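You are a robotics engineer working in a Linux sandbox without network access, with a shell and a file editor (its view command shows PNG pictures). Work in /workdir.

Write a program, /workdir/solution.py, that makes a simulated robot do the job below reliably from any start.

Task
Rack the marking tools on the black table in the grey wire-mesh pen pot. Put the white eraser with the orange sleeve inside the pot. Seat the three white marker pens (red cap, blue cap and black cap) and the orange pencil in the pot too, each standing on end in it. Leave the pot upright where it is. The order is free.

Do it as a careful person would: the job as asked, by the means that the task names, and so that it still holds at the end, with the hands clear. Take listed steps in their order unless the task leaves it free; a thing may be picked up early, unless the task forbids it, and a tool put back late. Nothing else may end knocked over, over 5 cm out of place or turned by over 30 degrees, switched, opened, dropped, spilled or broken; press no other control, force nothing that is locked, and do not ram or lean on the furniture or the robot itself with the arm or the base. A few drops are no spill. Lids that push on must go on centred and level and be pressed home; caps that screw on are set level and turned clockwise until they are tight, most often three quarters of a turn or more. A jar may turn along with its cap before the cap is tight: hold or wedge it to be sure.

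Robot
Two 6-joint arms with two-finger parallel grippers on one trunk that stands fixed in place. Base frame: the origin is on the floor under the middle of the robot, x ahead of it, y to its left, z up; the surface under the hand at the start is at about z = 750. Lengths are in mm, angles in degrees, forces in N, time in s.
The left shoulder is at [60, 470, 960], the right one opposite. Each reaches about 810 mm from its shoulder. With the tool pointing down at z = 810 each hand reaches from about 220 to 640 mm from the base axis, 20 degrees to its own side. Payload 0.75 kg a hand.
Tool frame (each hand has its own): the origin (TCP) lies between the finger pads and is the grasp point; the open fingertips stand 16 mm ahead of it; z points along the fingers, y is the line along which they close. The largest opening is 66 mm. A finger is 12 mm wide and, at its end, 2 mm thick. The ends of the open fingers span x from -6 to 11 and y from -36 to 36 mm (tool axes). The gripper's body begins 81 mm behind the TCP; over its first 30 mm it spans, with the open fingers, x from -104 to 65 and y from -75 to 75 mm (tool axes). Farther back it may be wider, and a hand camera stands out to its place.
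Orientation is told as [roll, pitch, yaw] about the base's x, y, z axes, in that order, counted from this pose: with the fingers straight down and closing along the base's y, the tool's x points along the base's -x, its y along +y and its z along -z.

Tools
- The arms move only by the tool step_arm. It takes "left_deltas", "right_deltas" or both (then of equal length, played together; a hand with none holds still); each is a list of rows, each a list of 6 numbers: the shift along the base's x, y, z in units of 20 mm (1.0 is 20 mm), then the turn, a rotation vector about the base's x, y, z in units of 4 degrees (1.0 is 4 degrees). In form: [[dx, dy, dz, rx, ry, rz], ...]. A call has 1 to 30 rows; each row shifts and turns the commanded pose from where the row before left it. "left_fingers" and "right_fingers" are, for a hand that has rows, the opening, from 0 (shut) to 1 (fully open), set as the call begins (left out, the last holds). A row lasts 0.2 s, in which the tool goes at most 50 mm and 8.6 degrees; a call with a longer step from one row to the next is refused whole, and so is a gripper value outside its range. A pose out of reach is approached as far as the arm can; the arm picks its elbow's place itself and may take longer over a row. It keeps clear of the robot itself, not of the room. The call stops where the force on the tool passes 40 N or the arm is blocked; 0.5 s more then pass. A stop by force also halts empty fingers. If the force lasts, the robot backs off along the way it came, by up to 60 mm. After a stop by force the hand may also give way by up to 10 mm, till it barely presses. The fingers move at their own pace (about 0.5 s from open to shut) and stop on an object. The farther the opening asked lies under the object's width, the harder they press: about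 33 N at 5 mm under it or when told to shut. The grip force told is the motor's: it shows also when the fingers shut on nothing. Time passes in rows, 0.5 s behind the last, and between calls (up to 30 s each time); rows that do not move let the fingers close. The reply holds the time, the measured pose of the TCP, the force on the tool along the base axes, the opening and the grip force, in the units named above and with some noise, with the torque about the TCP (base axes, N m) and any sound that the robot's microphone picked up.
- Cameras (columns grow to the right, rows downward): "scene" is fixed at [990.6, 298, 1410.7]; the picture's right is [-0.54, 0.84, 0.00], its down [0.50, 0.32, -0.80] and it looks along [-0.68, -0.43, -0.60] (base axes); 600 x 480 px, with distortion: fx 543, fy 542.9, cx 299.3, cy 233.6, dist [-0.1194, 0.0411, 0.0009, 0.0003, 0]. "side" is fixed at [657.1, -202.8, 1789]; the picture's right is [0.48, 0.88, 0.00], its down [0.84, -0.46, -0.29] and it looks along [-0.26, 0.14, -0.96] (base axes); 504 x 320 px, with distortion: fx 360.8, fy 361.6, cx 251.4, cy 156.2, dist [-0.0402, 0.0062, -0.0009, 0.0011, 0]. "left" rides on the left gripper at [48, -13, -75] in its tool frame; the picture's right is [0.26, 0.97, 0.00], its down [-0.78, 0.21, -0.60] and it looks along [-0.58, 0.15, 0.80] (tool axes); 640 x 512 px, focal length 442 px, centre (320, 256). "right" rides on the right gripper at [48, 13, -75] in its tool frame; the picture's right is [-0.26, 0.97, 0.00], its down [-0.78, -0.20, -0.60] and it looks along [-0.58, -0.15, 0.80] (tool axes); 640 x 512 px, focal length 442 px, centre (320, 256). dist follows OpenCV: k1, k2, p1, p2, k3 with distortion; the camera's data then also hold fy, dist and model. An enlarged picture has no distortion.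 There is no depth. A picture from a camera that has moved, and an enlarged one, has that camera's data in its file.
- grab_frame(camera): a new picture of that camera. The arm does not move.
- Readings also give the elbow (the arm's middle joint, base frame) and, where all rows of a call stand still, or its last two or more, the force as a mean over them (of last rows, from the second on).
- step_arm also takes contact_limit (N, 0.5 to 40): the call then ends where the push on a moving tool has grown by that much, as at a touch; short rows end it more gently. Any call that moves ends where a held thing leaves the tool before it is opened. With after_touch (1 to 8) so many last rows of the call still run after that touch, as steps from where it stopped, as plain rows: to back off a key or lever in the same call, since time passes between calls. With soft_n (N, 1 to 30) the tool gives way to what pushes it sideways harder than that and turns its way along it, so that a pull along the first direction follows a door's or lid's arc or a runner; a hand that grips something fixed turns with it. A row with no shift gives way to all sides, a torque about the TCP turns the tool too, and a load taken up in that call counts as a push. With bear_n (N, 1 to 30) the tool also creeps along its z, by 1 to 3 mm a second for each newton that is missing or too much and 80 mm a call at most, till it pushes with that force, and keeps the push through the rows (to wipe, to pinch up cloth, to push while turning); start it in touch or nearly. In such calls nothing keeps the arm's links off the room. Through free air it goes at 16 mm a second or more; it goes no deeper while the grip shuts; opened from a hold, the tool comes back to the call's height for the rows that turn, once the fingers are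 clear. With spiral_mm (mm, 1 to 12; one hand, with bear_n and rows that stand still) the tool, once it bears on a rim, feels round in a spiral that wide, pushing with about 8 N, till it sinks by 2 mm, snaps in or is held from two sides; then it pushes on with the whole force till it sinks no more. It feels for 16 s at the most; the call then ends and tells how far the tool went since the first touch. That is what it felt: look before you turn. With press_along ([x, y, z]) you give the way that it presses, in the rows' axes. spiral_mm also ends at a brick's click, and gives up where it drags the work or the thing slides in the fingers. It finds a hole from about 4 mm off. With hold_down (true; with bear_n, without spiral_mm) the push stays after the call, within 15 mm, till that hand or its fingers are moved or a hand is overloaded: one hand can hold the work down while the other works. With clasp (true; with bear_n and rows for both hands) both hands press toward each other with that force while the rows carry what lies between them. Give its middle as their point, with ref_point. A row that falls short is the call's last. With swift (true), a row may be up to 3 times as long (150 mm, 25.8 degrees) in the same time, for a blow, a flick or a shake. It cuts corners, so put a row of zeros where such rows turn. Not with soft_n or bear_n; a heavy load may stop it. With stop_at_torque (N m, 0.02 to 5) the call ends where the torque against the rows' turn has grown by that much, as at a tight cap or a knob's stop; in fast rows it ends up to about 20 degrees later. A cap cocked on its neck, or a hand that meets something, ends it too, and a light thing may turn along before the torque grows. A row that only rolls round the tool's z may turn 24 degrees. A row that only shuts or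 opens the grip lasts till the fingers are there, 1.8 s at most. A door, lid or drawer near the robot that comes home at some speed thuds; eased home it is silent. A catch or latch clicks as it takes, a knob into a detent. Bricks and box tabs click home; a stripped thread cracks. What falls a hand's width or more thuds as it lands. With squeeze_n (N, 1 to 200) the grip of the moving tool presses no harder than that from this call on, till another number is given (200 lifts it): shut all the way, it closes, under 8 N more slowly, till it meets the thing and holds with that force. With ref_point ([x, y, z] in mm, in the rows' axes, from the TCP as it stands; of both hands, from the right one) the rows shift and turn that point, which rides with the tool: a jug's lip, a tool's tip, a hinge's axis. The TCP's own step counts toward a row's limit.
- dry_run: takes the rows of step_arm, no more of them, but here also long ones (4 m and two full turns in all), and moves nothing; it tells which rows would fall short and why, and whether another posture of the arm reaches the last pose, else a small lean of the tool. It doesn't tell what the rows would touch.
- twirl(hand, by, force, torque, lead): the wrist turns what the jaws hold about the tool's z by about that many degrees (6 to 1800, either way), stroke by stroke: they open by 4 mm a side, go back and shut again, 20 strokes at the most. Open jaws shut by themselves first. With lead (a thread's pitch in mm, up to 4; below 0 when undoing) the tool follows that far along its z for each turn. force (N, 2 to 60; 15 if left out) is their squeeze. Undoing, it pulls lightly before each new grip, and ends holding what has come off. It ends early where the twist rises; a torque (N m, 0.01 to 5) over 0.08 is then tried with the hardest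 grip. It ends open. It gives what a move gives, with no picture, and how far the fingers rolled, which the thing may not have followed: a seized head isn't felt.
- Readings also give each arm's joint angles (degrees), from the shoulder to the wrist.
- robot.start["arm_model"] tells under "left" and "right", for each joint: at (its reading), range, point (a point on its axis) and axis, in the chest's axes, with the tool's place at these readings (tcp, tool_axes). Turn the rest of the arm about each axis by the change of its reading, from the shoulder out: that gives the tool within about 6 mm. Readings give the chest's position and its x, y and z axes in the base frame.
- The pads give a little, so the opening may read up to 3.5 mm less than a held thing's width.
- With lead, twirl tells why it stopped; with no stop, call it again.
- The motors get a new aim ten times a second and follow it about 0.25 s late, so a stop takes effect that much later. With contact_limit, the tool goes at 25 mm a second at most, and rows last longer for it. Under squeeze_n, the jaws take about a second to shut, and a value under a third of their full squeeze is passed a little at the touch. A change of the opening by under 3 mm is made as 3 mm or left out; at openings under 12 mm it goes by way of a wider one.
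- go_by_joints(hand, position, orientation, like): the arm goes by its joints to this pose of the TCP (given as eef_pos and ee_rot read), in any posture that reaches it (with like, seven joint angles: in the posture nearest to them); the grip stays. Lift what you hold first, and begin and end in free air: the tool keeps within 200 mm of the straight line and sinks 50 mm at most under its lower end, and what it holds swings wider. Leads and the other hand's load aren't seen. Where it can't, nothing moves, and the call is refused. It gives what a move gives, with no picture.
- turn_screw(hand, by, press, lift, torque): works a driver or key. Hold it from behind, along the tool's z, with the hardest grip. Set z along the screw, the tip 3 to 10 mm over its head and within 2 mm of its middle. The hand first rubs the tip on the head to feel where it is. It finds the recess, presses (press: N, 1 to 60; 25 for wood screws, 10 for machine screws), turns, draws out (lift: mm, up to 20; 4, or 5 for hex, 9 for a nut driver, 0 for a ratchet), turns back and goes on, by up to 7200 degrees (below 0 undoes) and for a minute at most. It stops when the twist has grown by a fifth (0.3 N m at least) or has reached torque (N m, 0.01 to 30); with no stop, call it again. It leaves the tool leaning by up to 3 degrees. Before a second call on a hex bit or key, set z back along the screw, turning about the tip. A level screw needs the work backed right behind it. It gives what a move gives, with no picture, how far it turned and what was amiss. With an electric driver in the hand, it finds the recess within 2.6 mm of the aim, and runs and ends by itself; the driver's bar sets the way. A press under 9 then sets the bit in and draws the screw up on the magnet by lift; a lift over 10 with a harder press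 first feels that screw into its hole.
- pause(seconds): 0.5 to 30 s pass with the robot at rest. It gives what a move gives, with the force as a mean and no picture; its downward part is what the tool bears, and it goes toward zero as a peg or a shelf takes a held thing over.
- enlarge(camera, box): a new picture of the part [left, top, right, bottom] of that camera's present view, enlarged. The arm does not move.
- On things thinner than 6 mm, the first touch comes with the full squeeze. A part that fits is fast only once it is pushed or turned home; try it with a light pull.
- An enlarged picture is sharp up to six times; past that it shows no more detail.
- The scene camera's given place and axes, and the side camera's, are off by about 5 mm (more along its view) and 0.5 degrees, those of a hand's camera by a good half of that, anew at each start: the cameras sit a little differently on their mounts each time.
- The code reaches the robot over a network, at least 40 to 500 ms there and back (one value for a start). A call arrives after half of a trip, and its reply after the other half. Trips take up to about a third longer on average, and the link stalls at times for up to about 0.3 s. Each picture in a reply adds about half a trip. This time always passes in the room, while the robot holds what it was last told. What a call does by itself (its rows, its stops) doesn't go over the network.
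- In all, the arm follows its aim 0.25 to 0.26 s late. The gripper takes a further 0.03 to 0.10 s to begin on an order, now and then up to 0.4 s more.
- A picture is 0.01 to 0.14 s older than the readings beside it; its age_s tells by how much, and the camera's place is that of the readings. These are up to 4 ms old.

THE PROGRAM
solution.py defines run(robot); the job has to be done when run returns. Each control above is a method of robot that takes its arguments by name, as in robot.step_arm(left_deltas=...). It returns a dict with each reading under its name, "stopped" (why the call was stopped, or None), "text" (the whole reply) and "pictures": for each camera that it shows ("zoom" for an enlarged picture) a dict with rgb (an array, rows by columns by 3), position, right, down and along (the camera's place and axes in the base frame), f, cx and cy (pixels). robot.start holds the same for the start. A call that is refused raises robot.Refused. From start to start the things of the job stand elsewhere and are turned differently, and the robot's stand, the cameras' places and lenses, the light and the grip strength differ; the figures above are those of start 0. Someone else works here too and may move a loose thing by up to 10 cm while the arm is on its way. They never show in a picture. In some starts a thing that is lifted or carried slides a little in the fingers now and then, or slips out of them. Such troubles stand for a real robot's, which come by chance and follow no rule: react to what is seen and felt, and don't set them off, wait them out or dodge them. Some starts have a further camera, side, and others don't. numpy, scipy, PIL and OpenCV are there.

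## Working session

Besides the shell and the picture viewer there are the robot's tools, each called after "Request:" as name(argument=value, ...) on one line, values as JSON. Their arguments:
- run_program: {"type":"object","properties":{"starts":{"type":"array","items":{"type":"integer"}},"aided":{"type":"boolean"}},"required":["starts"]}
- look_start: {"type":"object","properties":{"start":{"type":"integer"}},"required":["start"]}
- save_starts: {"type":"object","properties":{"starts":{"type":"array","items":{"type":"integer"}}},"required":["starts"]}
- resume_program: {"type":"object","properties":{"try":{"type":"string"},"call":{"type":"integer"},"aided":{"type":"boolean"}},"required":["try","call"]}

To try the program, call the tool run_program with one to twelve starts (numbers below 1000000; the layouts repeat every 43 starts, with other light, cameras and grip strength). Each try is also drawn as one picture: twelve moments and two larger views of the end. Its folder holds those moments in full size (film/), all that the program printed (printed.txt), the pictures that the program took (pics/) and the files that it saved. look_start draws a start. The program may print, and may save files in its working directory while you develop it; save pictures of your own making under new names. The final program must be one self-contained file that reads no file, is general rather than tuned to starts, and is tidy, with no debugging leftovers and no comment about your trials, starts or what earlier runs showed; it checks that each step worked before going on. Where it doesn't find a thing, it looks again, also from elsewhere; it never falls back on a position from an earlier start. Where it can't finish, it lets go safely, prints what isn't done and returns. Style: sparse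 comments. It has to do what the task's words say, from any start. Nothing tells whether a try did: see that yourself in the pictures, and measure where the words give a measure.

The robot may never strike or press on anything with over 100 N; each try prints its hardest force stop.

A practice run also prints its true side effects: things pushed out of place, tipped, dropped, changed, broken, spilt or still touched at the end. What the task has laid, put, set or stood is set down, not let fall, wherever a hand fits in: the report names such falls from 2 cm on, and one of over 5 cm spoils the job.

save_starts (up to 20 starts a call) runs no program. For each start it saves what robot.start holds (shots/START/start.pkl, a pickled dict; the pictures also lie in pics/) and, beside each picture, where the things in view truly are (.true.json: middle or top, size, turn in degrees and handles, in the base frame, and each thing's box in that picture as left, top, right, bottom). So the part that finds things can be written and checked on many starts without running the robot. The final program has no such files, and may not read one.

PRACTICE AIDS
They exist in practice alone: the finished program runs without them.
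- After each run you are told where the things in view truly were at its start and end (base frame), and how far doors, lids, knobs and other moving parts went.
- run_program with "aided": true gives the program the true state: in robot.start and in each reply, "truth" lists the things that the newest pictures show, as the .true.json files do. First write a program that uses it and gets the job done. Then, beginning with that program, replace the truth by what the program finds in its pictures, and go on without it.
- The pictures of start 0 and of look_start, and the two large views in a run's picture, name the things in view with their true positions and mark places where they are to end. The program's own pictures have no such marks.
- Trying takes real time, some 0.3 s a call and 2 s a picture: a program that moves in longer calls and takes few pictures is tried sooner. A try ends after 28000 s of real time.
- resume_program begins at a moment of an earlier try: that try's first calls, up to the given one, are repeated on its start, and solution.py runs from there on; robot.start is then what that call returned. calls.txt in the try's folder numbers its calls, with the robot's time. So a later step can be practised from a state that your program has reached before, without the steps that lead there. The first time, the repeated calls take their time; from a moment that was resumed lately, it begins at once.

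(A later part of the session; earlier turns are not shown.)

View /tmp/m0.jpg

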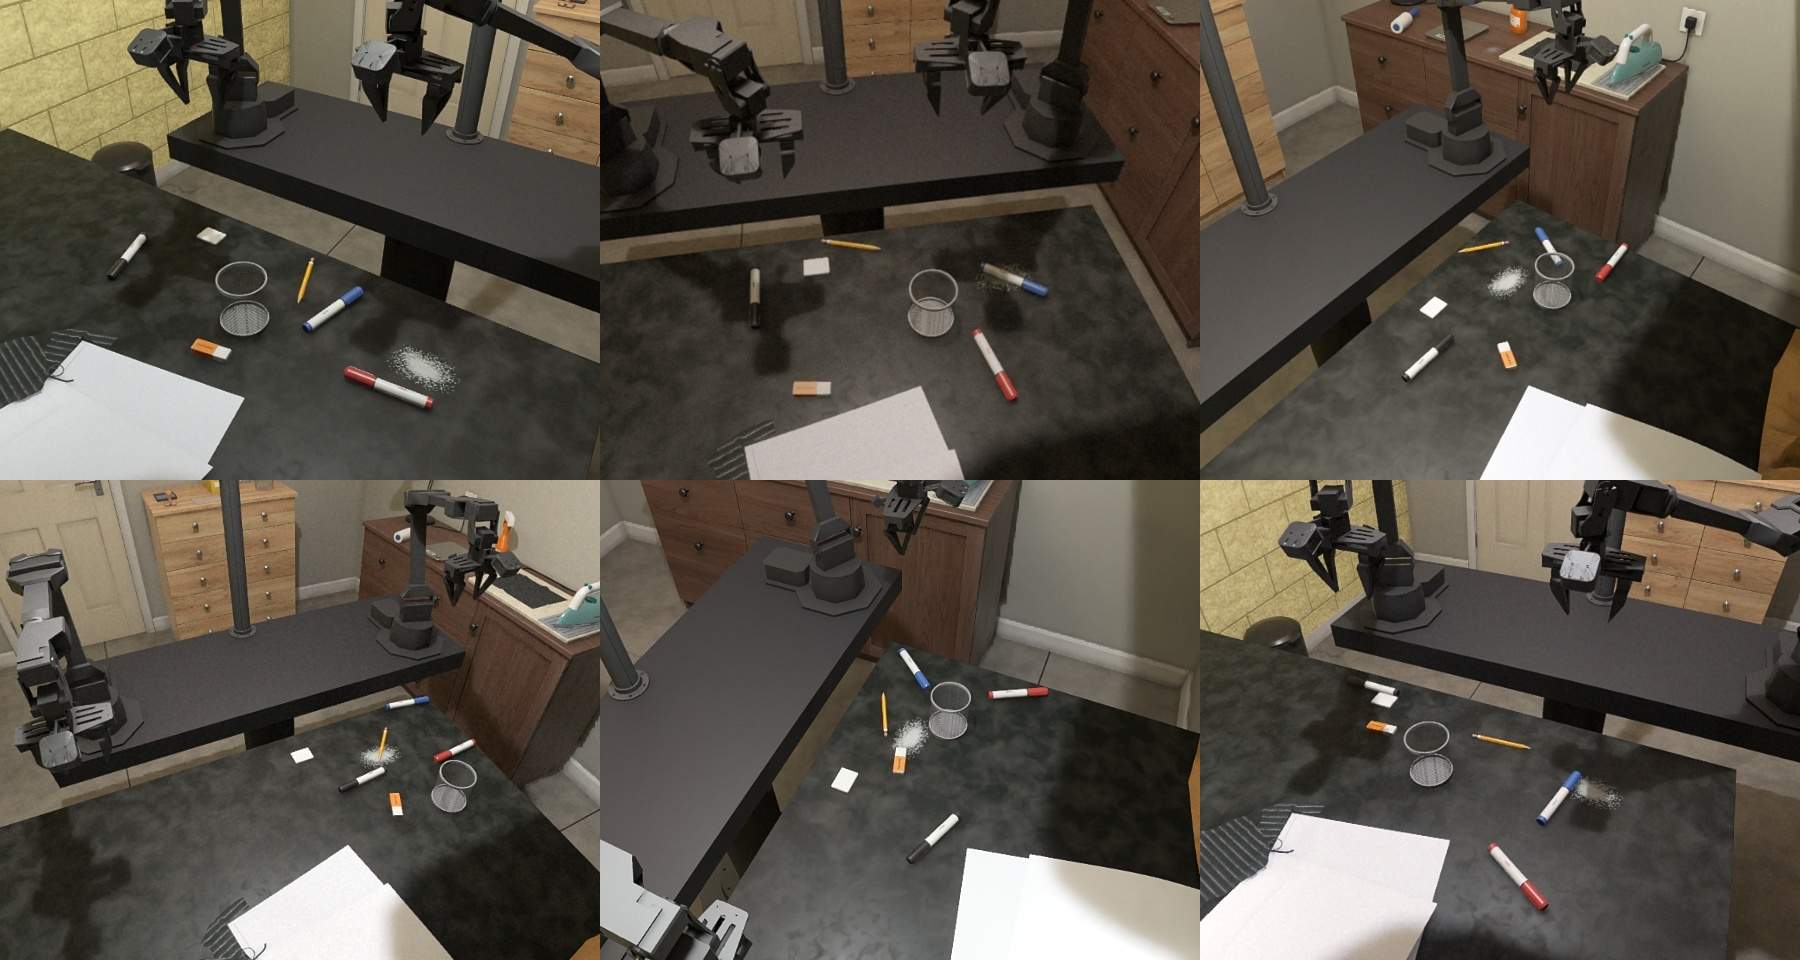

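View /tmp/m6.jpg

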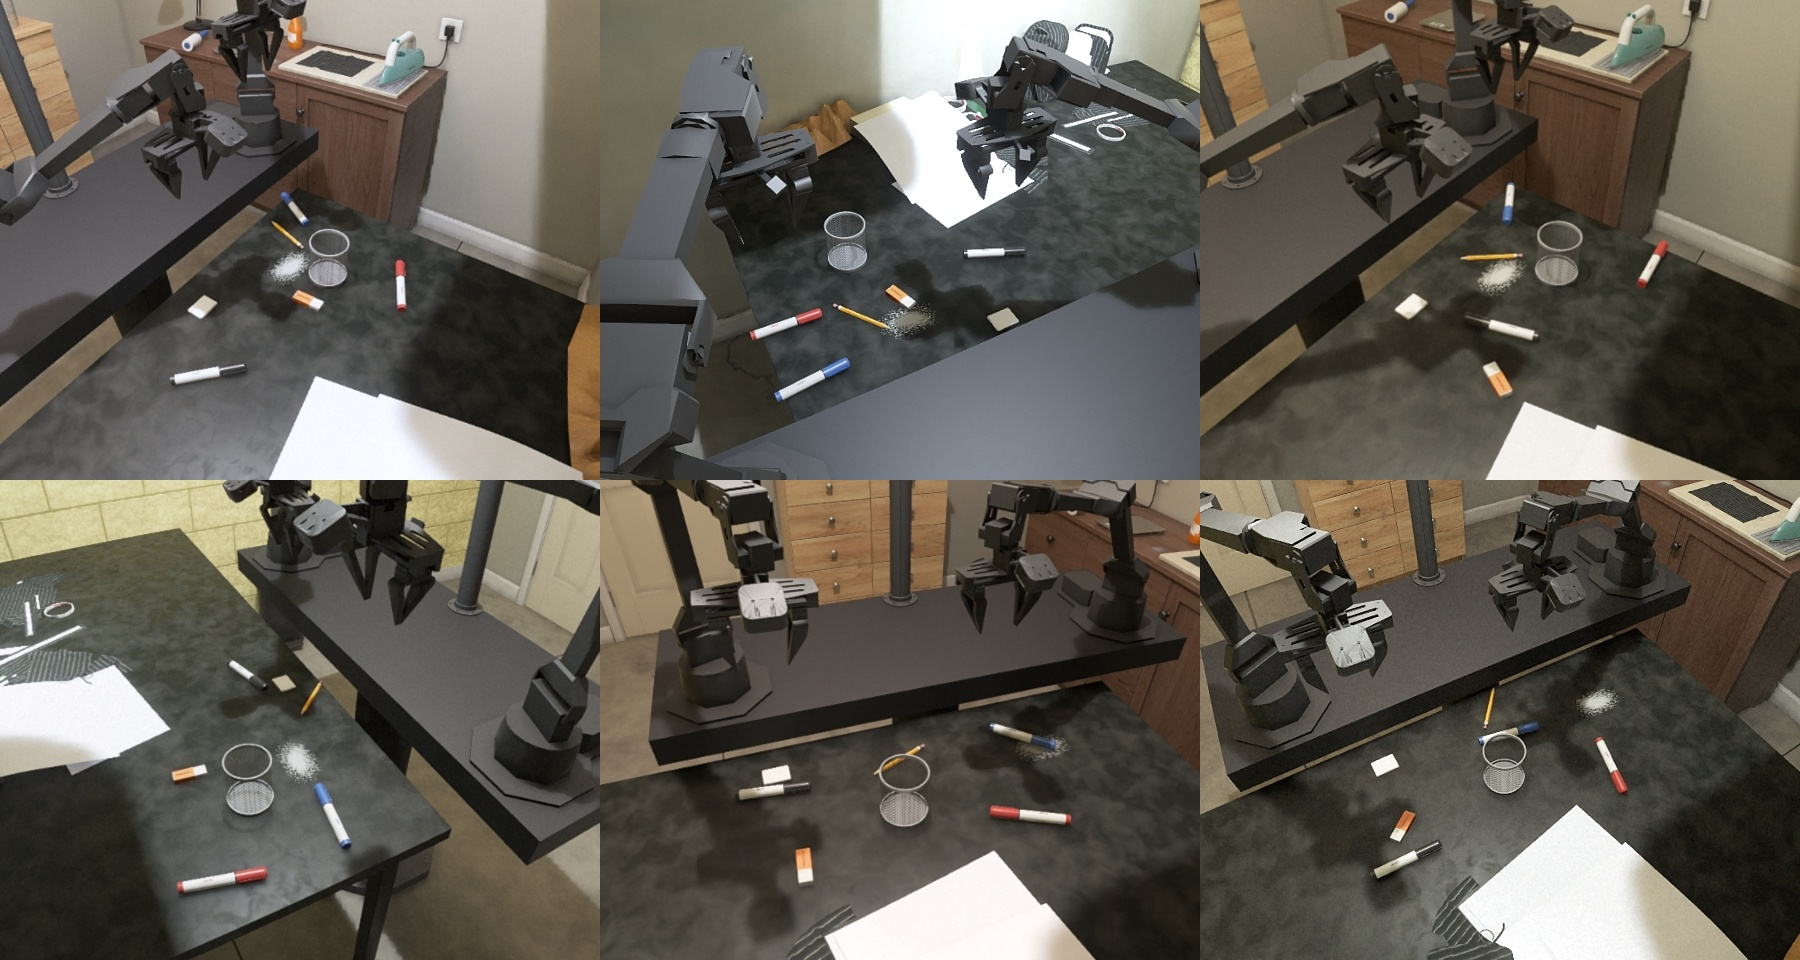

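```bash
mkdir -p /workdir/dev && cd /workdir/dev && cat > kin.py <<'E'
import numpy as np, cv2, math, pickle
from scipy.spatial.transform import Rotation as Rot
DOWN = np.diag([-1.0, 1.0, -1.0])
def rx(a): c,s=math.cos(a),math.sin(a); return np.array([[1,0,0],[0,c,-s],[0,s,c]])
def ry(a): c,s=math.cos(a),math.sin(a); return np.array([[c,0,s],[0,1,0],[-s,0,c]])
def rz(a): c,s=math.cos(a),math.sin(a); return np.array([[c,-s,0],[s,c,0],[0,0,1]])
def rpy(a): return Rot.from_euler('xyz', a, degrees=True).as_matrix() @ DOWN
def rvec(R): return Rot.from_matrix(R).as_rotvec()
def rmat(v): return Rot.from_rotvec(v).as_matrix()
L1, L2, L3, BEND = 305.9, 300.0, 199.7, math.radians(11.25)
SGN = {'left': -1, 'right': 1}
def sh(h): return np.array([60.0, -470.0*SGN[h], 960.0])
def canon(h, j):
    s = SGN[h]; return np.radians([s*j[0], j[1], j[3], s*j[4], j[5], s*j[6]])
def fk(h, q):
    A = rz(q[0]); e = sh(h) + A @ ry(q[1]+BEND)[:,2]*L1
    F = A @ ry(q[1]+q[2]); w = e + F[:,2]*L2
    R = F @ rz(q[3]) @ ry(q[4]) @ rz(q[5])
    return w + R[:,2]*L3, R
LO = np.radians([-175,-104,2,-175,-105,-175]); HI = np.radians([175,70,178,175,126,175])
def ik(h, p, R):
    w = p - R[:,2]*L3 - sh(h); d = np.linalg.norm(w)
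    if d > L1+L2-1 or d < 60: return None
    a = math.atan2(w[1], w[0]); t = math.atan2(math.hypot(w[0], w[1]), w[2])
    b = math.acos((L1*L1+d*d-L2*L2)/(2*L1*d)); g = math.acos((L2*L2+d*d-L1*L1)/(2*L2*d))
    M = (rz(a) @ ry(t+g)).T @ R
    return np.array([a, t-b-BEND, b+g+BEND, math.atan2(M[1,2], M[0,2]), math.acos(np.clip(M[2,2],-1,1)), math.atan2(M[2,1], -M[2,0])])
E
cat > probe_lib.py <<'E'
class P:
    def __init__(s, robot):
        s.r = robot; s.last = robot.start; s.log = [('start', None, robot.start)]
        s.cmd = {h: s.pose(h) for h in SGN}
    def pose(s, h): return np.array(s.last[h+'_eef_pos'], float), rpy(s.last[h+'_ee_rot'])
    def q(s, h): return canon(h, s.last[h+'_joint angles'])
    def call(s, name, tag=None, **k):
        o = getattr(s.r, name)(**k)
        if 'left_eef_pos' in o: s.last = o
        s.log.append((tag or name, k, o)); return o
    def rows(s, h, poses, **k):
        p, R = s.cmd[h]; rows = []
        for p2, R2 in poses:
            rows.append([float(x) for x in np.r_[(p2-p)/20, np.degrees(rvec(R2@R.T))/4]]); p, R = p2, R2
        s.cmd[h] = (p, R)
        for i in range(0, len(rows), 30):
            o = s.call('step_arm', **{h+'_deltas': rows[i:i+30]}, **k)
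        pm, Rm = s.pose(h)
        print(h, 't', o['t'], 'cmd', p.round(1), 'off', (pm-p).round(1), np.degrees(rvec(Rm@R.T)).round(1), 'F', o[h+'_ft_force'], 'w', o[h+'_gripper_width'], o['stopped'], list(o['pictures']))
        return o
    def line(s, h, p2, R2=None, step=30, **k):
        p, R = s.cmd[h]; p2 = np.array(p2, float); R2 = R if R2 is None else R2
        v = rvec(R2@R.T); n = int(max(np.linalg.norm(p2-p)/step, np.degrees(np.linalg.norm(v))/7)) + 1
        return s.rows(h, [(p+(p2-p)*i/n, rmat(v*i/n)@R) for i in range(1, n+1)], **k)
    def joint(s, h, p2, R2, **k):
        q0 = ik(h, *s.cmd[h]); q1 = ik(h, np.array(p2, float), R2)
        print('q', np.degrees(q1).round(0))
        for n in range(1, 200):
            ps = [fk(h, q0+(q1-q0)*i/n) for i in range(n+1)]
            if all(np.linalg.norm(a[0]-b[0]) < 35 and np.linalg.norm(rvec(a[1]@b[1].T)) < 0.125 for a, b in zip(ps, ps[1:])): break
        return s.rows(h, ps[1:], **k)
    def save(s): pickle.dump(s.log, open('log.pkl', 'wb'))
def tool(az, tilt):
    return rz(math.radians(az)) @ ry(-math.radians(tilt)) @ DOWN
def project(c, P):
    d = np.atleast_2d(P) - c['position']; z = d@c['along']; x = d@c['right']/z; y = d@c['down']/z
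    if 'dist' in c:
        k1,k2,p1,p2,k3 = c['dist']; r = x*x+y*y; g = 1+k1*r+k2*r*r+k3*r**3
        x, y = x*g+2*p1*x*y+p2*(r+2*x*x), y*g+p1*(r+2*y*y)+2*p2*x*y
    return np.c_[x*c['f']+c['cx'], y*c.get('fy', c['f'])+c['cy']]
def zoom(b, cam, P, r, tag='zoom'):
    c = b.r.start['pictures'][cam]; u = project(c, np.array(P, float))[0]; k = r*c['f']/np.linalg.norm(np.array(P)-c['position'])
    H, W = c['rgb'].shape[:2]
    box = [int(max(0,u[0]-k)), int(max(0,u[1]-k)), int(min(W,u[0]+k)), int(min(H,u[1]+k))]
    try: return b.call('enlarge', tag=tag, camera=cam, box=box)
    except b.r.Refused as e: print('refused', e)
E
cat > p1.py <<'E'
def run(robot):
    b = P(robot)
    print(robot.start.get('truth'))
    for P3 in ([500,-124,799],[499,140,759],[585,-126,756],[360,-92,753]):
        o = zoom(b, 'scene', P3, 80)
    print({k: v for k, v in o.items() if k != 'pictures'}, {k: (v if k!='rgb' else v.shape) for k, v in o['pictures']['zoom'].items()})
    o = b.line('left', b.cmd['left'][0]); print(o['text'])
    b.line('left', b.cmd['left'][0])
    b.line('left', b.cmd['left'][0]+[0,0,-50])
    b.line('left', b.cmd['left'][0])
    b.line('left', b.cmd['left'][0]+[0,0,5])
    b.line('left', b.cmd['left'][0]+[0,0,5])
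    b.line('left', b.cmd['left'][0]+[0,0,5])
    b.line('left', b.cmd['left'][0]+[0,5,0])
    b.line('left', b.cmd['left'][0]+[0,5,0])
    b.line('left', b.cmd['left'][0]+[0,5,0])
    b.joint('left', [420,0,900], tool(0,0))
    o = b.call('grab_frame', camera='left'); print({k: v for k, v in o.items() if k != 'pictures'})
    b.joint('left', [499,160,850], tool(-84,0))
    b.call('grab_frame', camera='left')
    b.joint('left', [499,200,830], tool(-84,45))
    b.call('grab_frame', camera='left')
    zoom(b, 'scene', [499,220,860], 130)
    zoom(b, 'side', [499,220,860], 130)
    b.line('left', b.cmd['left'][0], left_fingers=0)
    b.call('grab_frame', camera='left')
    b.joint('left', [480,60,900], tool(-84,0))
    b.call('grab_frame', camera='left')
    zoom(b, 'scene', [480,60,950], 110)
    b.joint('left', [480,60,900], tool(25,0))
    zoom(b, 'scene', [480,60,950], 110)
    b.joint('left', [480,60,900], tool(-65,0))
    zoom(b, 'scene', [480,60,950], 110)
    b.save()
E
cat kin.py probe_lib.py p1.py > ../solution.py
python3 -c "
from kin import *
for i in range(3):
  s=pickle.load(open(f'../shots/{i}/start.pkl','rb'))
  for h in SGN:
    q=canon(h,s[h+'_joint angles']);p,R=fk(h,q);print(p-s[h+'_eef_pos'],np.degrees(rvec(R@rpy(s[h+'_ee_rot']).T)), np.degrees(ik(h,p,R)-q).round(3))
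"
```

```text
[-0.55305645 -0.62580342  0.10677053] [-0.06467968  0.08866172 -0.06807521] [ 0.  0. -0. -0.  0.  0.]
[ 0.01877661 -0.00118594  0.57607892] [ 0.02890193 -0.01968211  0.1054019 ] [-0.  0.  0. -0. -0. -0.]
[-0.05581695 -0.05889345 -0.00948166] [-0.00419461  0.06166003 -0.11728309] [ 0.  0. -0.  0.  0.  0.]
[-0.19291399  0.41955073  0.02207481] [-0.00662252  0.05246537 -0.00138212] [ 0. -0.  0. -0. -0. -0.]
[-0.19292118 -0.09906826  0.36814049] [-0.01661903 -0.00698771 -0.09949729] [ 0. -0.  0.  0. -0.  0.]
[2.09291225e-01 6.15330216e-02 1.30556404e-04] [-0.05787837  0.10867358  0.1145558 ] [ 0. -0. -0. -0.  0.  0.]
```

Request:
run_program(starts=[0], aided=true)

```text
start 0: the program crashed; ended at 13 s after 14 calls; force stops 0; side effects: none; picture: runs/003_start0/film.png
truly, at the start (base frame, mm): eraser middle [585.0, -126.0, 756.0], turned 102.0 degrees; pen pot middle [500.0, -124.0, 799.0], turned -90.0 degrees; marker pen middle [499.0, 140.0, 759.0], turned -84.0 degrees; marker pen middle [400.0, -8.0, 759.0], turned 166.0 degrees; marker pen middle [492.0, -416.0, 759.0], turned 19.0 degrees; orange pencil middle [360.0, -92.0, 753.0], turned 20.0 degrees; white tailor's chalk middle [350.0, -324.0, 753.0], turned -90.0 degrees
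truly, at the end (base frame, mm): eraser middle [585.0, -126.0, 756.0], turned 102.0 degrees; pen pot middle [500.0, -124.0, 799.0], turned -90.0 degrees; marker pen middle [499.0, 140.0, 759.0], turned -84.0 degrees; marker pen middle [400.0, -8.0, 759.0], turned 166.0 degrees; marker pen middle [492.0, -416.0, 759.0], turned 19.0 degrees; orange pencil middle [360.0, -92.0, 753.0], turned 20.0 degrees; white tailor's chalk middle [350.0, -324.0, 753.0], turned -90.0 degrees
]
left_ft_force: [6.8, -13.2, 8.3]
left_mean force: [7.26, -13.48, 8.65]
left_ft_torque: [0.32, 0.24, -0.03]
left_gripper_width: 66.0
left_finger_force: 0.1
left_joint angles: [62.7, 34.9, 0.0, 35.1, 0.1, 110.9, 62.6]
left_elbow: [161.0, 274.0, 1172.0]
right_eef_pos: [387.6, -272.7, 1071.7]
right_ee_rot: [-0.2, 0.4, 0.1]
right_ft_force: [-3.6, -2.7, -2.5]
right_mean force: [-3.69, -2.05, -2.95]
right_ft_torque: [0.11, -0.23, 0.0]
right_gripper_width: 66.0
right_finger_force: 0.0
right_joint angles: [31.0, 4.8, 0.0, 81.8, 0.1, 93.9, 30.9]
right_elbow: [133.1, -426.0, 1253.9]
left joints allow a turn about the tool's z of: [230.0, -110.0]
chest position: [-0.0, -0.1, 960.0]
chest axes: [[1.0, 0.0, 0.0], [0.0, 1.0, 0.0], [0.0, 0.0, 1.0]]
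left t 4.1 cmd [ 289.    26.6 1076.7] off [-0.3 -0.2 -2. ] [ 0.2  0.1 -0. ] F [6.8, -11.8, 7.7] w 66.0 None []
left t 5.4 cmd [ 289.    26.6 1026.7] off [ -0.2  -0.9 -11.6] [ 1.3  0.7 -0. ] F [13.3, -25.4, 6.8] w 66.0 None []
left t 6.4 cmd [ 289.    26.6 1026.7] off [ -0.4  -0.5 -11.6] [ 1.2  0.6 -0. ] F [13.2, -24.8, 6.9] w 66.0 None []
left t 7.4 cmd [ 289.    26.6 1031.7] off [ -0.6  -0.3 -12.4] [ 1.2  0.6 -0. ] F [-2.4, 3.6, -9.6] w 66.0 None []
left t 8.5 cmd [ 289.    26.6 1036.7] off [ -0.6   0.1 -10.9] [ 1.   0.5 -0.1] F [-3.2, 5.8, -8.1] w 66.0 None []
left t 9.6 cmd [ 289.    26.6 1041.7] off [-0.9  0.2 -8.9] [ 0.8  0.4 -0.1] F [-3.6, 7.9, -9.1] w 66.0 None []
left t 10.6 cmd [ 289.    31.6 1041.7] off [ -1.4  -2.1 -12.4] [ 1.3  0.6 -0. ] F [13.2, -27.7, 9.1] w 66.0 None []
left t 11.7 cmd [ 289.    36.6 1041.7] off [ -1.5  -2.1 -10.5] [ 1.2  0.6 -0. ] F [12.9, -25.2, 8.2] w 66.0 None []
left t 12.8 cmd [ 289.    41.6 1041.7] off [ -1.4  -2.2 -10.7] [ 1.2  0.6 -0. ] F [12.4, -25.1, 8.4] w 66.0 None []
AttributeError: 'NoneType' object has no attribute 'degrees'

The above exception was the direct cause of the following exception:

Traceback (most recent call last):
  File "solution.py", line 90, in run
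    b.joint('left', [420,0,900], tool(0,0))
    ~~~~~~~^^^^^^^^^^^^^^^^^^^^^^^^^^^^^^^^
  File "solution.py", line 54, in joint
    print('q', np.degrees(q1).round(0))
               ~~~~~~~~~~^^^^
TypeError: loop of ufunc does not support argument 0 of type NoneType which has no callable degrees method
```

```bash
cd /workdir; ls runs/003_start0 runs/003_start0/pics; head -c 3500 runs/003_start0/printed.txt | cut -c1-1500; cat runs/003_start0/calls.txt | head -8 | cut -c1-200; python3 -c "
import cv2,glob,numpy as np
f=sorted(glob.glob('runs/003_start0/pics/*zoom*.png')); ims=[cv2.imread(x) for x in f]; print([i.shape for i in ims])
cv2.imwrite('/tmp/a.jpg',np.vstack([np.hstack([cv2.resize(i,(600,600)) for i in ims[:2]]),np.hstack([cv2.resize(i,(600,600)) for i in ims[2:4]])]))"
```

```text
runs/003_start0:
calls.txt
film
film.png
pics
printed.txt
solution.py

runs/003_start0/pics:
000_left.json
000_left.png
000_right.json
000_right.png
000_scene.json
000_scene.png
000_side.json
000_side.png
001_zoom.json
001_zoom.png
002_zoom.json
002_zoom.png
003_zoom.json
003_zoom.png
004_zoom.json
004_zoom.png
[{'name': 'eraser', 'centre': [585.0, -126.0, 756.0], 'size': [62.0, 22.0, 12.0], 'yaw': 102.0, 'tilt': 0, 'foot_top_z': [750.0, 762.0]}, {'name': 'pen pot', 'centre': [500.0, -124.0, 799.0], 'size': [80.0, 80.0, 98.0], 'yaw': -90.0, 'tilt': 0, 'foot_top_z': [750.0, 848.0]}, {'name': 'marker pen', 'centre': [499.0, 140.0, 759.0], 'size': [135.0, 20.0, 18.0], 'yaw': -84.0, 'tilt': 0, 'foot_top_z': [750.0, 768.0]}, {'name': 'marker pen', 'centre': [400.0, -8.0, 759.0], 'size': [135.0, 20.0, 18.0], 'yaw': 166.0, 'tilt': 0, 'foot_top_z': [750.0, 768.0]}, {'name': 'marker pen', 'centre': [492.0, -416.0, 759.0], 'size': [135.0, 20.0, 18.0], 'yaw': 19.0, 'tilt': 0, 'foot_top_z': [750.0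, 768.0]}, {'name': 'orange pencil', 'centre': [360.0, -92.0, 753.0], 'size': [128.0, 8.0, 7.0], 'yaw': 20.0, 'tilt': 0, 'foot_top_z': [750.0, 757.0]}, {'name': "white tailor's chalk", 'centre': [350.0, -324.0, 753.0], 'size': [50.0, 38.0, 7.0], 'yaw': -90.0, 'tilt': 0, 'foot_top_z': [750.0, 757.0]}]
{'stopped': None, 'text': '5.42 times; it has an f, cx and cy of its own', '5.42 times; it has an f, cx and cy of its own': '', 'truth': [{'name': 'eraser', 'centre': [585.0, -126.0, 756.0], 'size': [62.0, 22.0, 12.0], 'yaw': 102.0, 'tilt': 0, 'foot_top_z': [750.0, 762.0]}, {'name': 'pen pot', 'centre': [500.0, -124.0, 799.0], 'size': [80.0, 80.0, 98.0], 'yaw': -90.0, 'tilt': 0, 'foot_top_z': [750.0, 848.0]}, {'name': 'marker pen', 'centre': [499.0, 140.0, 759.0], 'size': [135.0, 20.0, 18.0], 'yaw': -84.0, 'tilt': 0, 'foot_top_z': [750.0, 768.0]}, {'name': 'marker pen', 'centre': [400.0, -8.0, 759.0], 'size': [135.0, 20.0, 18.0], 'yaw': 166.0, 'tilt': 0, 'foot_top_z': [750.0, 768.0]}, {'name': 'marker pen', 'centre': [492.0, -416.0, 759.0], 'size': [135.0, 20.0, 18.0], 'yaw': 19.0, 'tilt': 0, 'foot_top_z': [750.0, 768.0]}, {'name': 'orange pencil', 'centre': [360.0, -92.0, 753.0], 'size': [128.0, 8.0, 7.0], 'yaw': 20.0, 'tilt': 0, 'foot_top_z': [750.0, 757.0]}, {'name': "white tailor's chalk", 'centre': [350.0, -324.0, 753.0], 'size': [50.0, 38.0, 7.0], 'yaw': -90.0, 'tilt': 0, 'foot_top_z': [750.0, 757.0]}]} {'position': array([ 990.6,  298. , 1410.7]), 'right': array([-0.5405,  0.8413,  0.    ]), 'down': array([ 0.5022,  0.3227, -0.8023]), 'along': array([-0.675 , -0.4337, -0.5969]), 'f': 2942.0, 'cx': 263.4, 'cy': -12.9, 'age_s': 0.091, 'rgb': (479, 600, 3)}
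left t 3.1 cmd [ 289.    26.6 1076.7] off [-0.2 -0.2 -1.9] [ 0.2  0.1 -0. ] F [6.8, -13.2, 8.3] w 66.0 None []
t: 3.1
left_eef_pos: [288.8, 26.4, 1074.8]
left_ee_rot: [0.8, 0.5, -0.1]
left_ft_force: [6.8, -13.2, 8.3]
left_mean force: [7.26, -13.48, 8.65]
left_ft_torque: [0.32, 0.24, -0.03]
left_gripper_width: 66.0
left_finger_force: 0.1
left_joint angles: [62.7, 34.9, 0.0, 35.1, 0.1, 110.9, 62.6]
left_elbow: [161.0, 274.0, 1172.0]
right_eef_pos: [387.6, -272.7, 1071.7]
right_ee_rot: [-0.2, 0.4, 0.1]
right_ft_force: [-3.6, -2.7, -2.5]
right_mean force: [-3.69, -2.05, -2.95]
right_ft_torque: [0.11, -0.23, 0.0]
right_gripper_width: 66.0
right_finger_force: 0.0
right_joint angles: [31.0, 4.8, 0.0, 81.8, 0.1, 93.9, 30.9]
right_elbow: [133.1, -426.0, 1253.9]
left joints allow a turn about the tool's z of: [230.0, -110.0]
chest position: [-0.0, -0.1, 960.0]
chest axes: [[1.0, 0.0, 0.0], [0.0, 1.0, 0.0], [0.0, 0.0, 1.0]]
left t 4.1 cmd [ 289.    26.6 1076.7] off [-0.3 -0.2 -2. ] [ 0.2  0.1 -0. ] F [6.8, -11.8, 7.7] w 66.0 None []
left t 5.4 cmd [ 289.    26.6 1026.7] off [ -0.2  -0.9 -11.6] [ 1.3  0.7 -0. ] F [13.3, -
1 0.2 s enlarge
2 0.7 s enlarge
3 1.3 s enlarge
4 1.8 s enlarge
5 3.1 s step_arm
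6 4.1 s step_arm
7 5.4 s step_arm
8 6.4 s step_arm
[(479, 600, 3), (479, 600, 3), (479, 600, 3), (479, 600, 3)]
```

View /tmp/a.jpg

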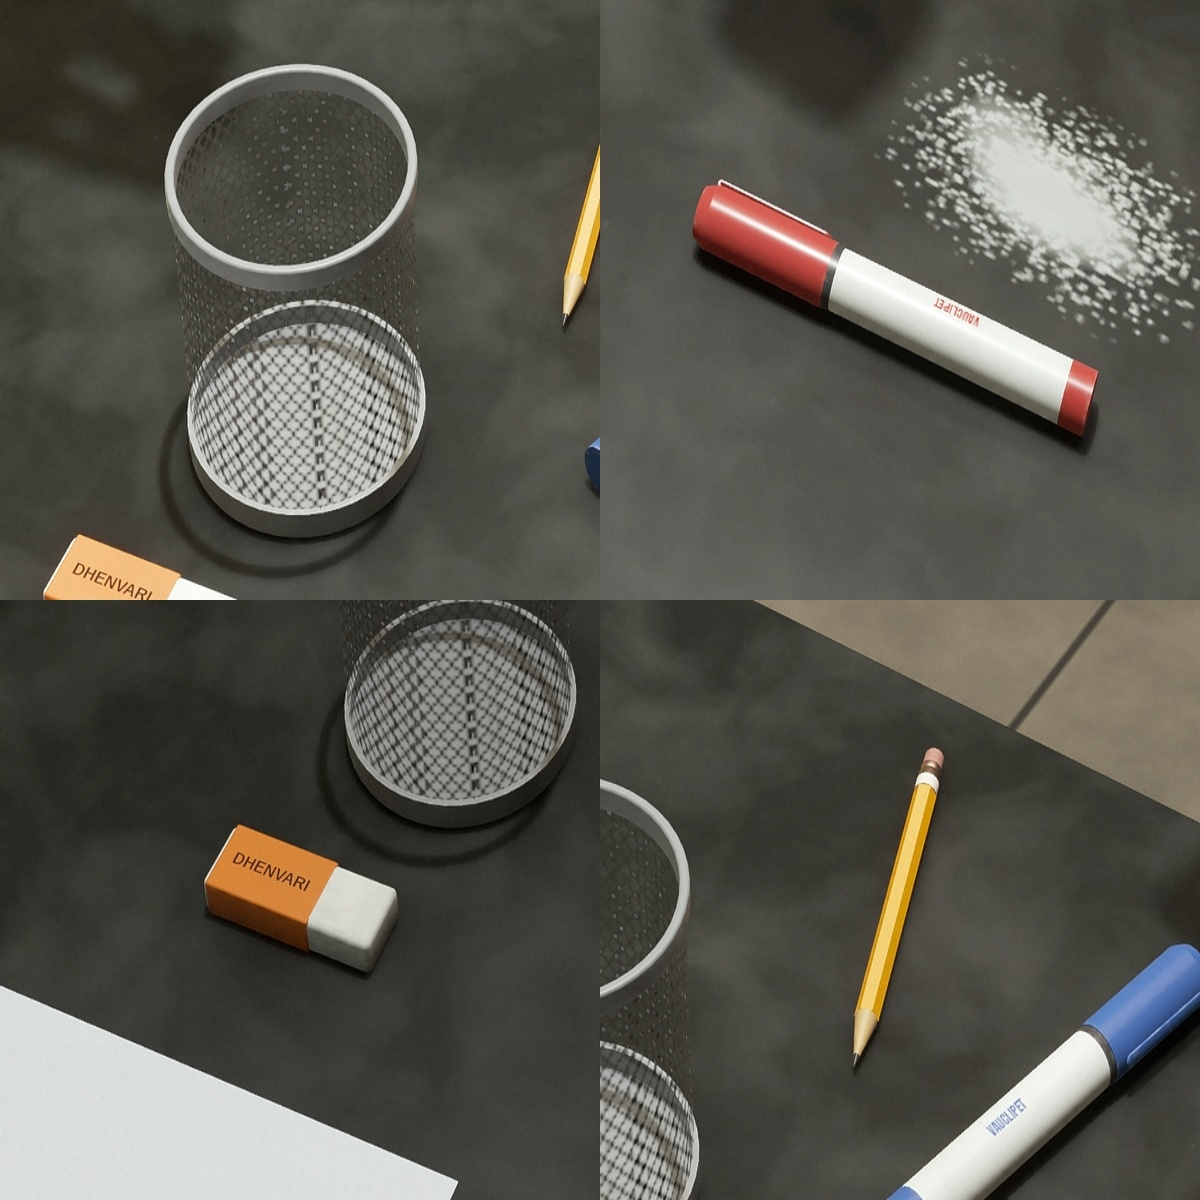

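```bash
cd /workdir/dev && cat > p1.py <<'E'
def run(robot):
    b = P(robot)
    b.joint('left', [400,60,900], tool(0,0))
    b.call('grab_frame', camera='left')
    b.joint('left', [499,160,850], tool(-84,0))
    b.call('grab_frame', camera='left')
    b.joint('left', [499,200,830], tool(-84,45))
    b.call('grab_frame', camera='left')
    zoom(b, 'scene', [499,220,860], 130)
    zoom(b, 'side', [499,220,860], 130)
    b.line('left', b.cmd['left'][0], left_fingers=0)
    b.call('grab_frame', camera='left')
    b.joint('left', [480,120,900], tool(-57,0))
    b.call('grab_frame', camera='left')
    zoom(b, 'scene', [480,120,950], 110)
    b.joint('left', [480,120,900], tool(19,0))
    zoom(b, 'scene', [480,120,950], 110)
    b.call('grab_frame', camera='left')
    b.line('left', b.cmd['left'][0], left_fingers=0.35)
    b.call('grab_frame', camera='left')
    b.joint('left', [480,120,900], tool(-71,0))
    zoom(b, 'scene', [480,120,950], 110)
    b.call('grab_frame', camera='left')
    b.joint('right', [500,-124,930], tool(60,-45)@rz(math.pi)@rz(math.pi)) if False else None
    b.joint('right', [500,-124,930], tool(70,45)@rz(math.pi))
    b.call('grab_frame', camera='right')
    zoom(b, 'scene', [500,-124,950], 160)
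    b.save()
E
cat kin.py probe_lib.py p1.py > ../solution.py
python3 -c "
from kin import *
exec(open('probe_lib.py').read())
for h,p,R in [('left',[400,60,900], tool(0,0)),('left', [499,160,850], tool(-84,0)),('left', [499,200,830], tool(-84,45)),('left', [480,120,900], tool(-57,0)),('left', [480,120,900], tool(19,0)),('right', [500,-124,930], tool(70,45)@rz(math.pi))]:
  print(np.degrees(ik(h,np.array(p,float),R)).round())
"
```

```text
[-50.  40.  61.   0.  80. -50.]
[-35.  44.  63.   0.  73.  49.]
[-17.  35.  97. -62.  47. 111.]
[-40.  43.  54.   0.  83.  17.]
[-40.  43.  54.   0.  83. -59.]
[ 29.  25.  93.  50.  37. 104.]
```

Request:
run_program(starts=[0], aided=true)

```text
start 0: the program ran to its end; ended at 33 s after 24 calls; force stops 0; side effects: none; picture: runs/004_start0/film.png
truly, at the start (base frame, mm): eraser middle [585.0, -126.0, 756.0], turned 102.0 degrees; pen pot middle [500.0, -124.0, 799.0], turned -90.0 degrees; marker pen middle [499.0, 140.0, 759.0], turned -84.0 degrees; marker pen middle [400.0, -8.0, 759.0], turned 166.0 degrees; marker pen middle [492.0, -416.0, 759.0], turned 19.0 degrees; orange pencil middle [360.0, -92.0, 753.0], turned 20.0 degrees; white tailor's chalk middle [350.0, -324.0, 753.0], turned -90.0 degrees
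truly, at the end (base frame, mm): eraser middle [585.0, -126.0, 756.0], turned 102.0 degrees; pen pot middle [500.0, -124.0, 799.0], turned -90.0 degrees; marker pen middle [499.0, 140.0, 759.0], turned -84.0 degrees; marker pen middle [400.0, -8.0, 759.0], turned 166.0 degrees; marker pen middle [492.0, -416.0, 759.0], turned 19.0 degrees; orange pencil middle [360.0, -92.0, 753.0], turned 20.0 degrees; white tailor's chalk middle [350.0, -324.0, 753.0], turned -90.0 degrees; small card sheet middle [757.0, -155.0, 750.0], its own corners [[625.0, -30.0, 750.0], [684.0, -321.0, 750.0], [890.0, -279.0, 751.0], [830.0, 12.0, 750.0]], 100% lying open; narrow cloth offcut middle [715.0, -329.0, 751.0], its own corners [[644.0, -275.0, 751.0], [699.0, -378.0, 752.0], [782.0, -349.0, 750.0], [784.0, -295.0, 762.0]], 100% lying open; frayed cloth sliver middle [759.0, -282.0, 756.0], its own corners [[746.0, -270.0, 751.0], [766.0, -300.0, 762.0], [768.0, -295.0, 761.0], [755.0, -271.0, 753.0]], 100% lying open; curl of ravelled yarn middle [752.0, -303.0, 755.0], its own corners [[753.0, -291.0, 753.0], [739.0, -304.0, 751.0], [748.0, -314.0, 755.0], [770.0, -306.0, 760.0]], 100% lying open; large cloth offcut middle [815.0, -377.0, 754.0], its own corners [[769.0, -296.0, 761.0], [730.0, -401.0, 753.0], [882.0, -487.0, 752.0], [892.0, -340.0, 751.0]], 100% lying open; large card sheet middle [920.0, -146.0, 786.0], its own corners [[736.0, 2.0, 751.0], [761.0, -300.0, 755.0], [1136.0, -279.0, 807.0], [1050.0, 19.0, 802.0]], 100% lying open
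q [-50.  40.  61.   0.  80. -50.]
left t 2.1 cmd [400.  60. 900.] off [-2.7  0.8  7.3] [-0.6 -0.4  0.2] F [1.8, -3.4, 5.9] w 66.0 None []
q [-35.  44.  63.   0.  73.  49.]
left t 5.9 cmd [499. 160. 850.] off [-5.3  2.6  5.9] [0.2 2.1 0.2] F [-13.8, 9.6, 3.0] w 66.0 None []
q [-17.  35.  97. -62.  47. 111.]
left t 9.1 cmd [499. 200. 830.] off [ -8.3   2.9 -11.2] [ 0.3  3.4 -1.4] F [17.2, -4.4, -8.3] w 66.0 None []
left t 12.1 cmd [499. 200. 830.] off [ -8.2   3.1 -10.5] [ 0.2  3.4 -1.3] F [10.7, -3.3, -7.9] w 0.0 None []
q [-40.  43.  54.   0.  83.  17.]
left t 16.0 cmd [480. 120. 900.] off [-2.9  3.7  3.7] [-1.1  1.5 -0.1] F [-19.6, 17.0, -3.8] w 0.0 None []
q [-40.  43.  54.   0.  83. -59.]
left t 20.1 cmd [480. 120. 900.] off [-3.   3.4 -5.3] [ 0.2  0.4 -0.4] F [-0.3, 0.7, -2.5] w 0.0 None []
left t 22.3 cmd [480. 120. 900.] off [-3.2  3.4 -5. ] [ 0.2  0.5 -0.2] F [8.4, -6.4, 2.4] w 23.0 None []
q [-40.  43.  54.   0.  83.  31.]
left t 26.3 cmd [480. 120. 900.] off [-3.7  2.3  3.6] [-0.4  1.8  0.3] F [-21.6, 17.6, -2.6] w 23.0 None []
q [ 29.  25.  93.  50.  37. 104.]
right t 32.0 cmd [ 500. -124.  930.] off [-3.1  0.8  4.2] [-1.5 -0.1  0.3] F [1.1, 1.3, 5.0] w 66.0 None []
```

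```bash
cd /workdir; cat > dev/mont.py <<'E'
import sys, glob, cv2, numpy as np, os
def mont(files, out='/tmp/a.jpg', cols=3, w=600, h=480):
    ims=[]
    for f in files:
        i=cv2.imread(f) if isinstance(f,str) else f
        i=cv2.resize(i,(w,h),interpolation=cv2.INTER_AREA)
        if isinstance(f,str): cv2.putText(i,os.path.basename(f)[:-4],(4,16),0,0.55,(0,255,255),1)
        ims.append(i)
    while len(ims)%cols: ims.append(np.zeros((h,w,3),np.uint8))
    cv2.imwrite(out,np.vstack([np.hstack(ims[j:j+cols]) for j in range(0,len(ims),cols)]),[1,90])
if __name__=='__main__':
    mont(sys.argv[3:],cols=int(sys.argv[1]),w=int(sys.argv[2]),h=int(int(sys.argv[2])*0.8))
E
ls runs/004_start0; python3 dev/mont.py 3 600 $(ls runs/004_start0/pics/0*{left,right}.png | grep -v 000_| sort); cp /tmp/a.jpg /tmp/b.jpg;  python3 dev/mont.py 3 600 runs/004_start0/pics/0*zoom.png
```

```text
calls.txt
film
film.png
log.pkl
pics
printed.txt
solution.py
```

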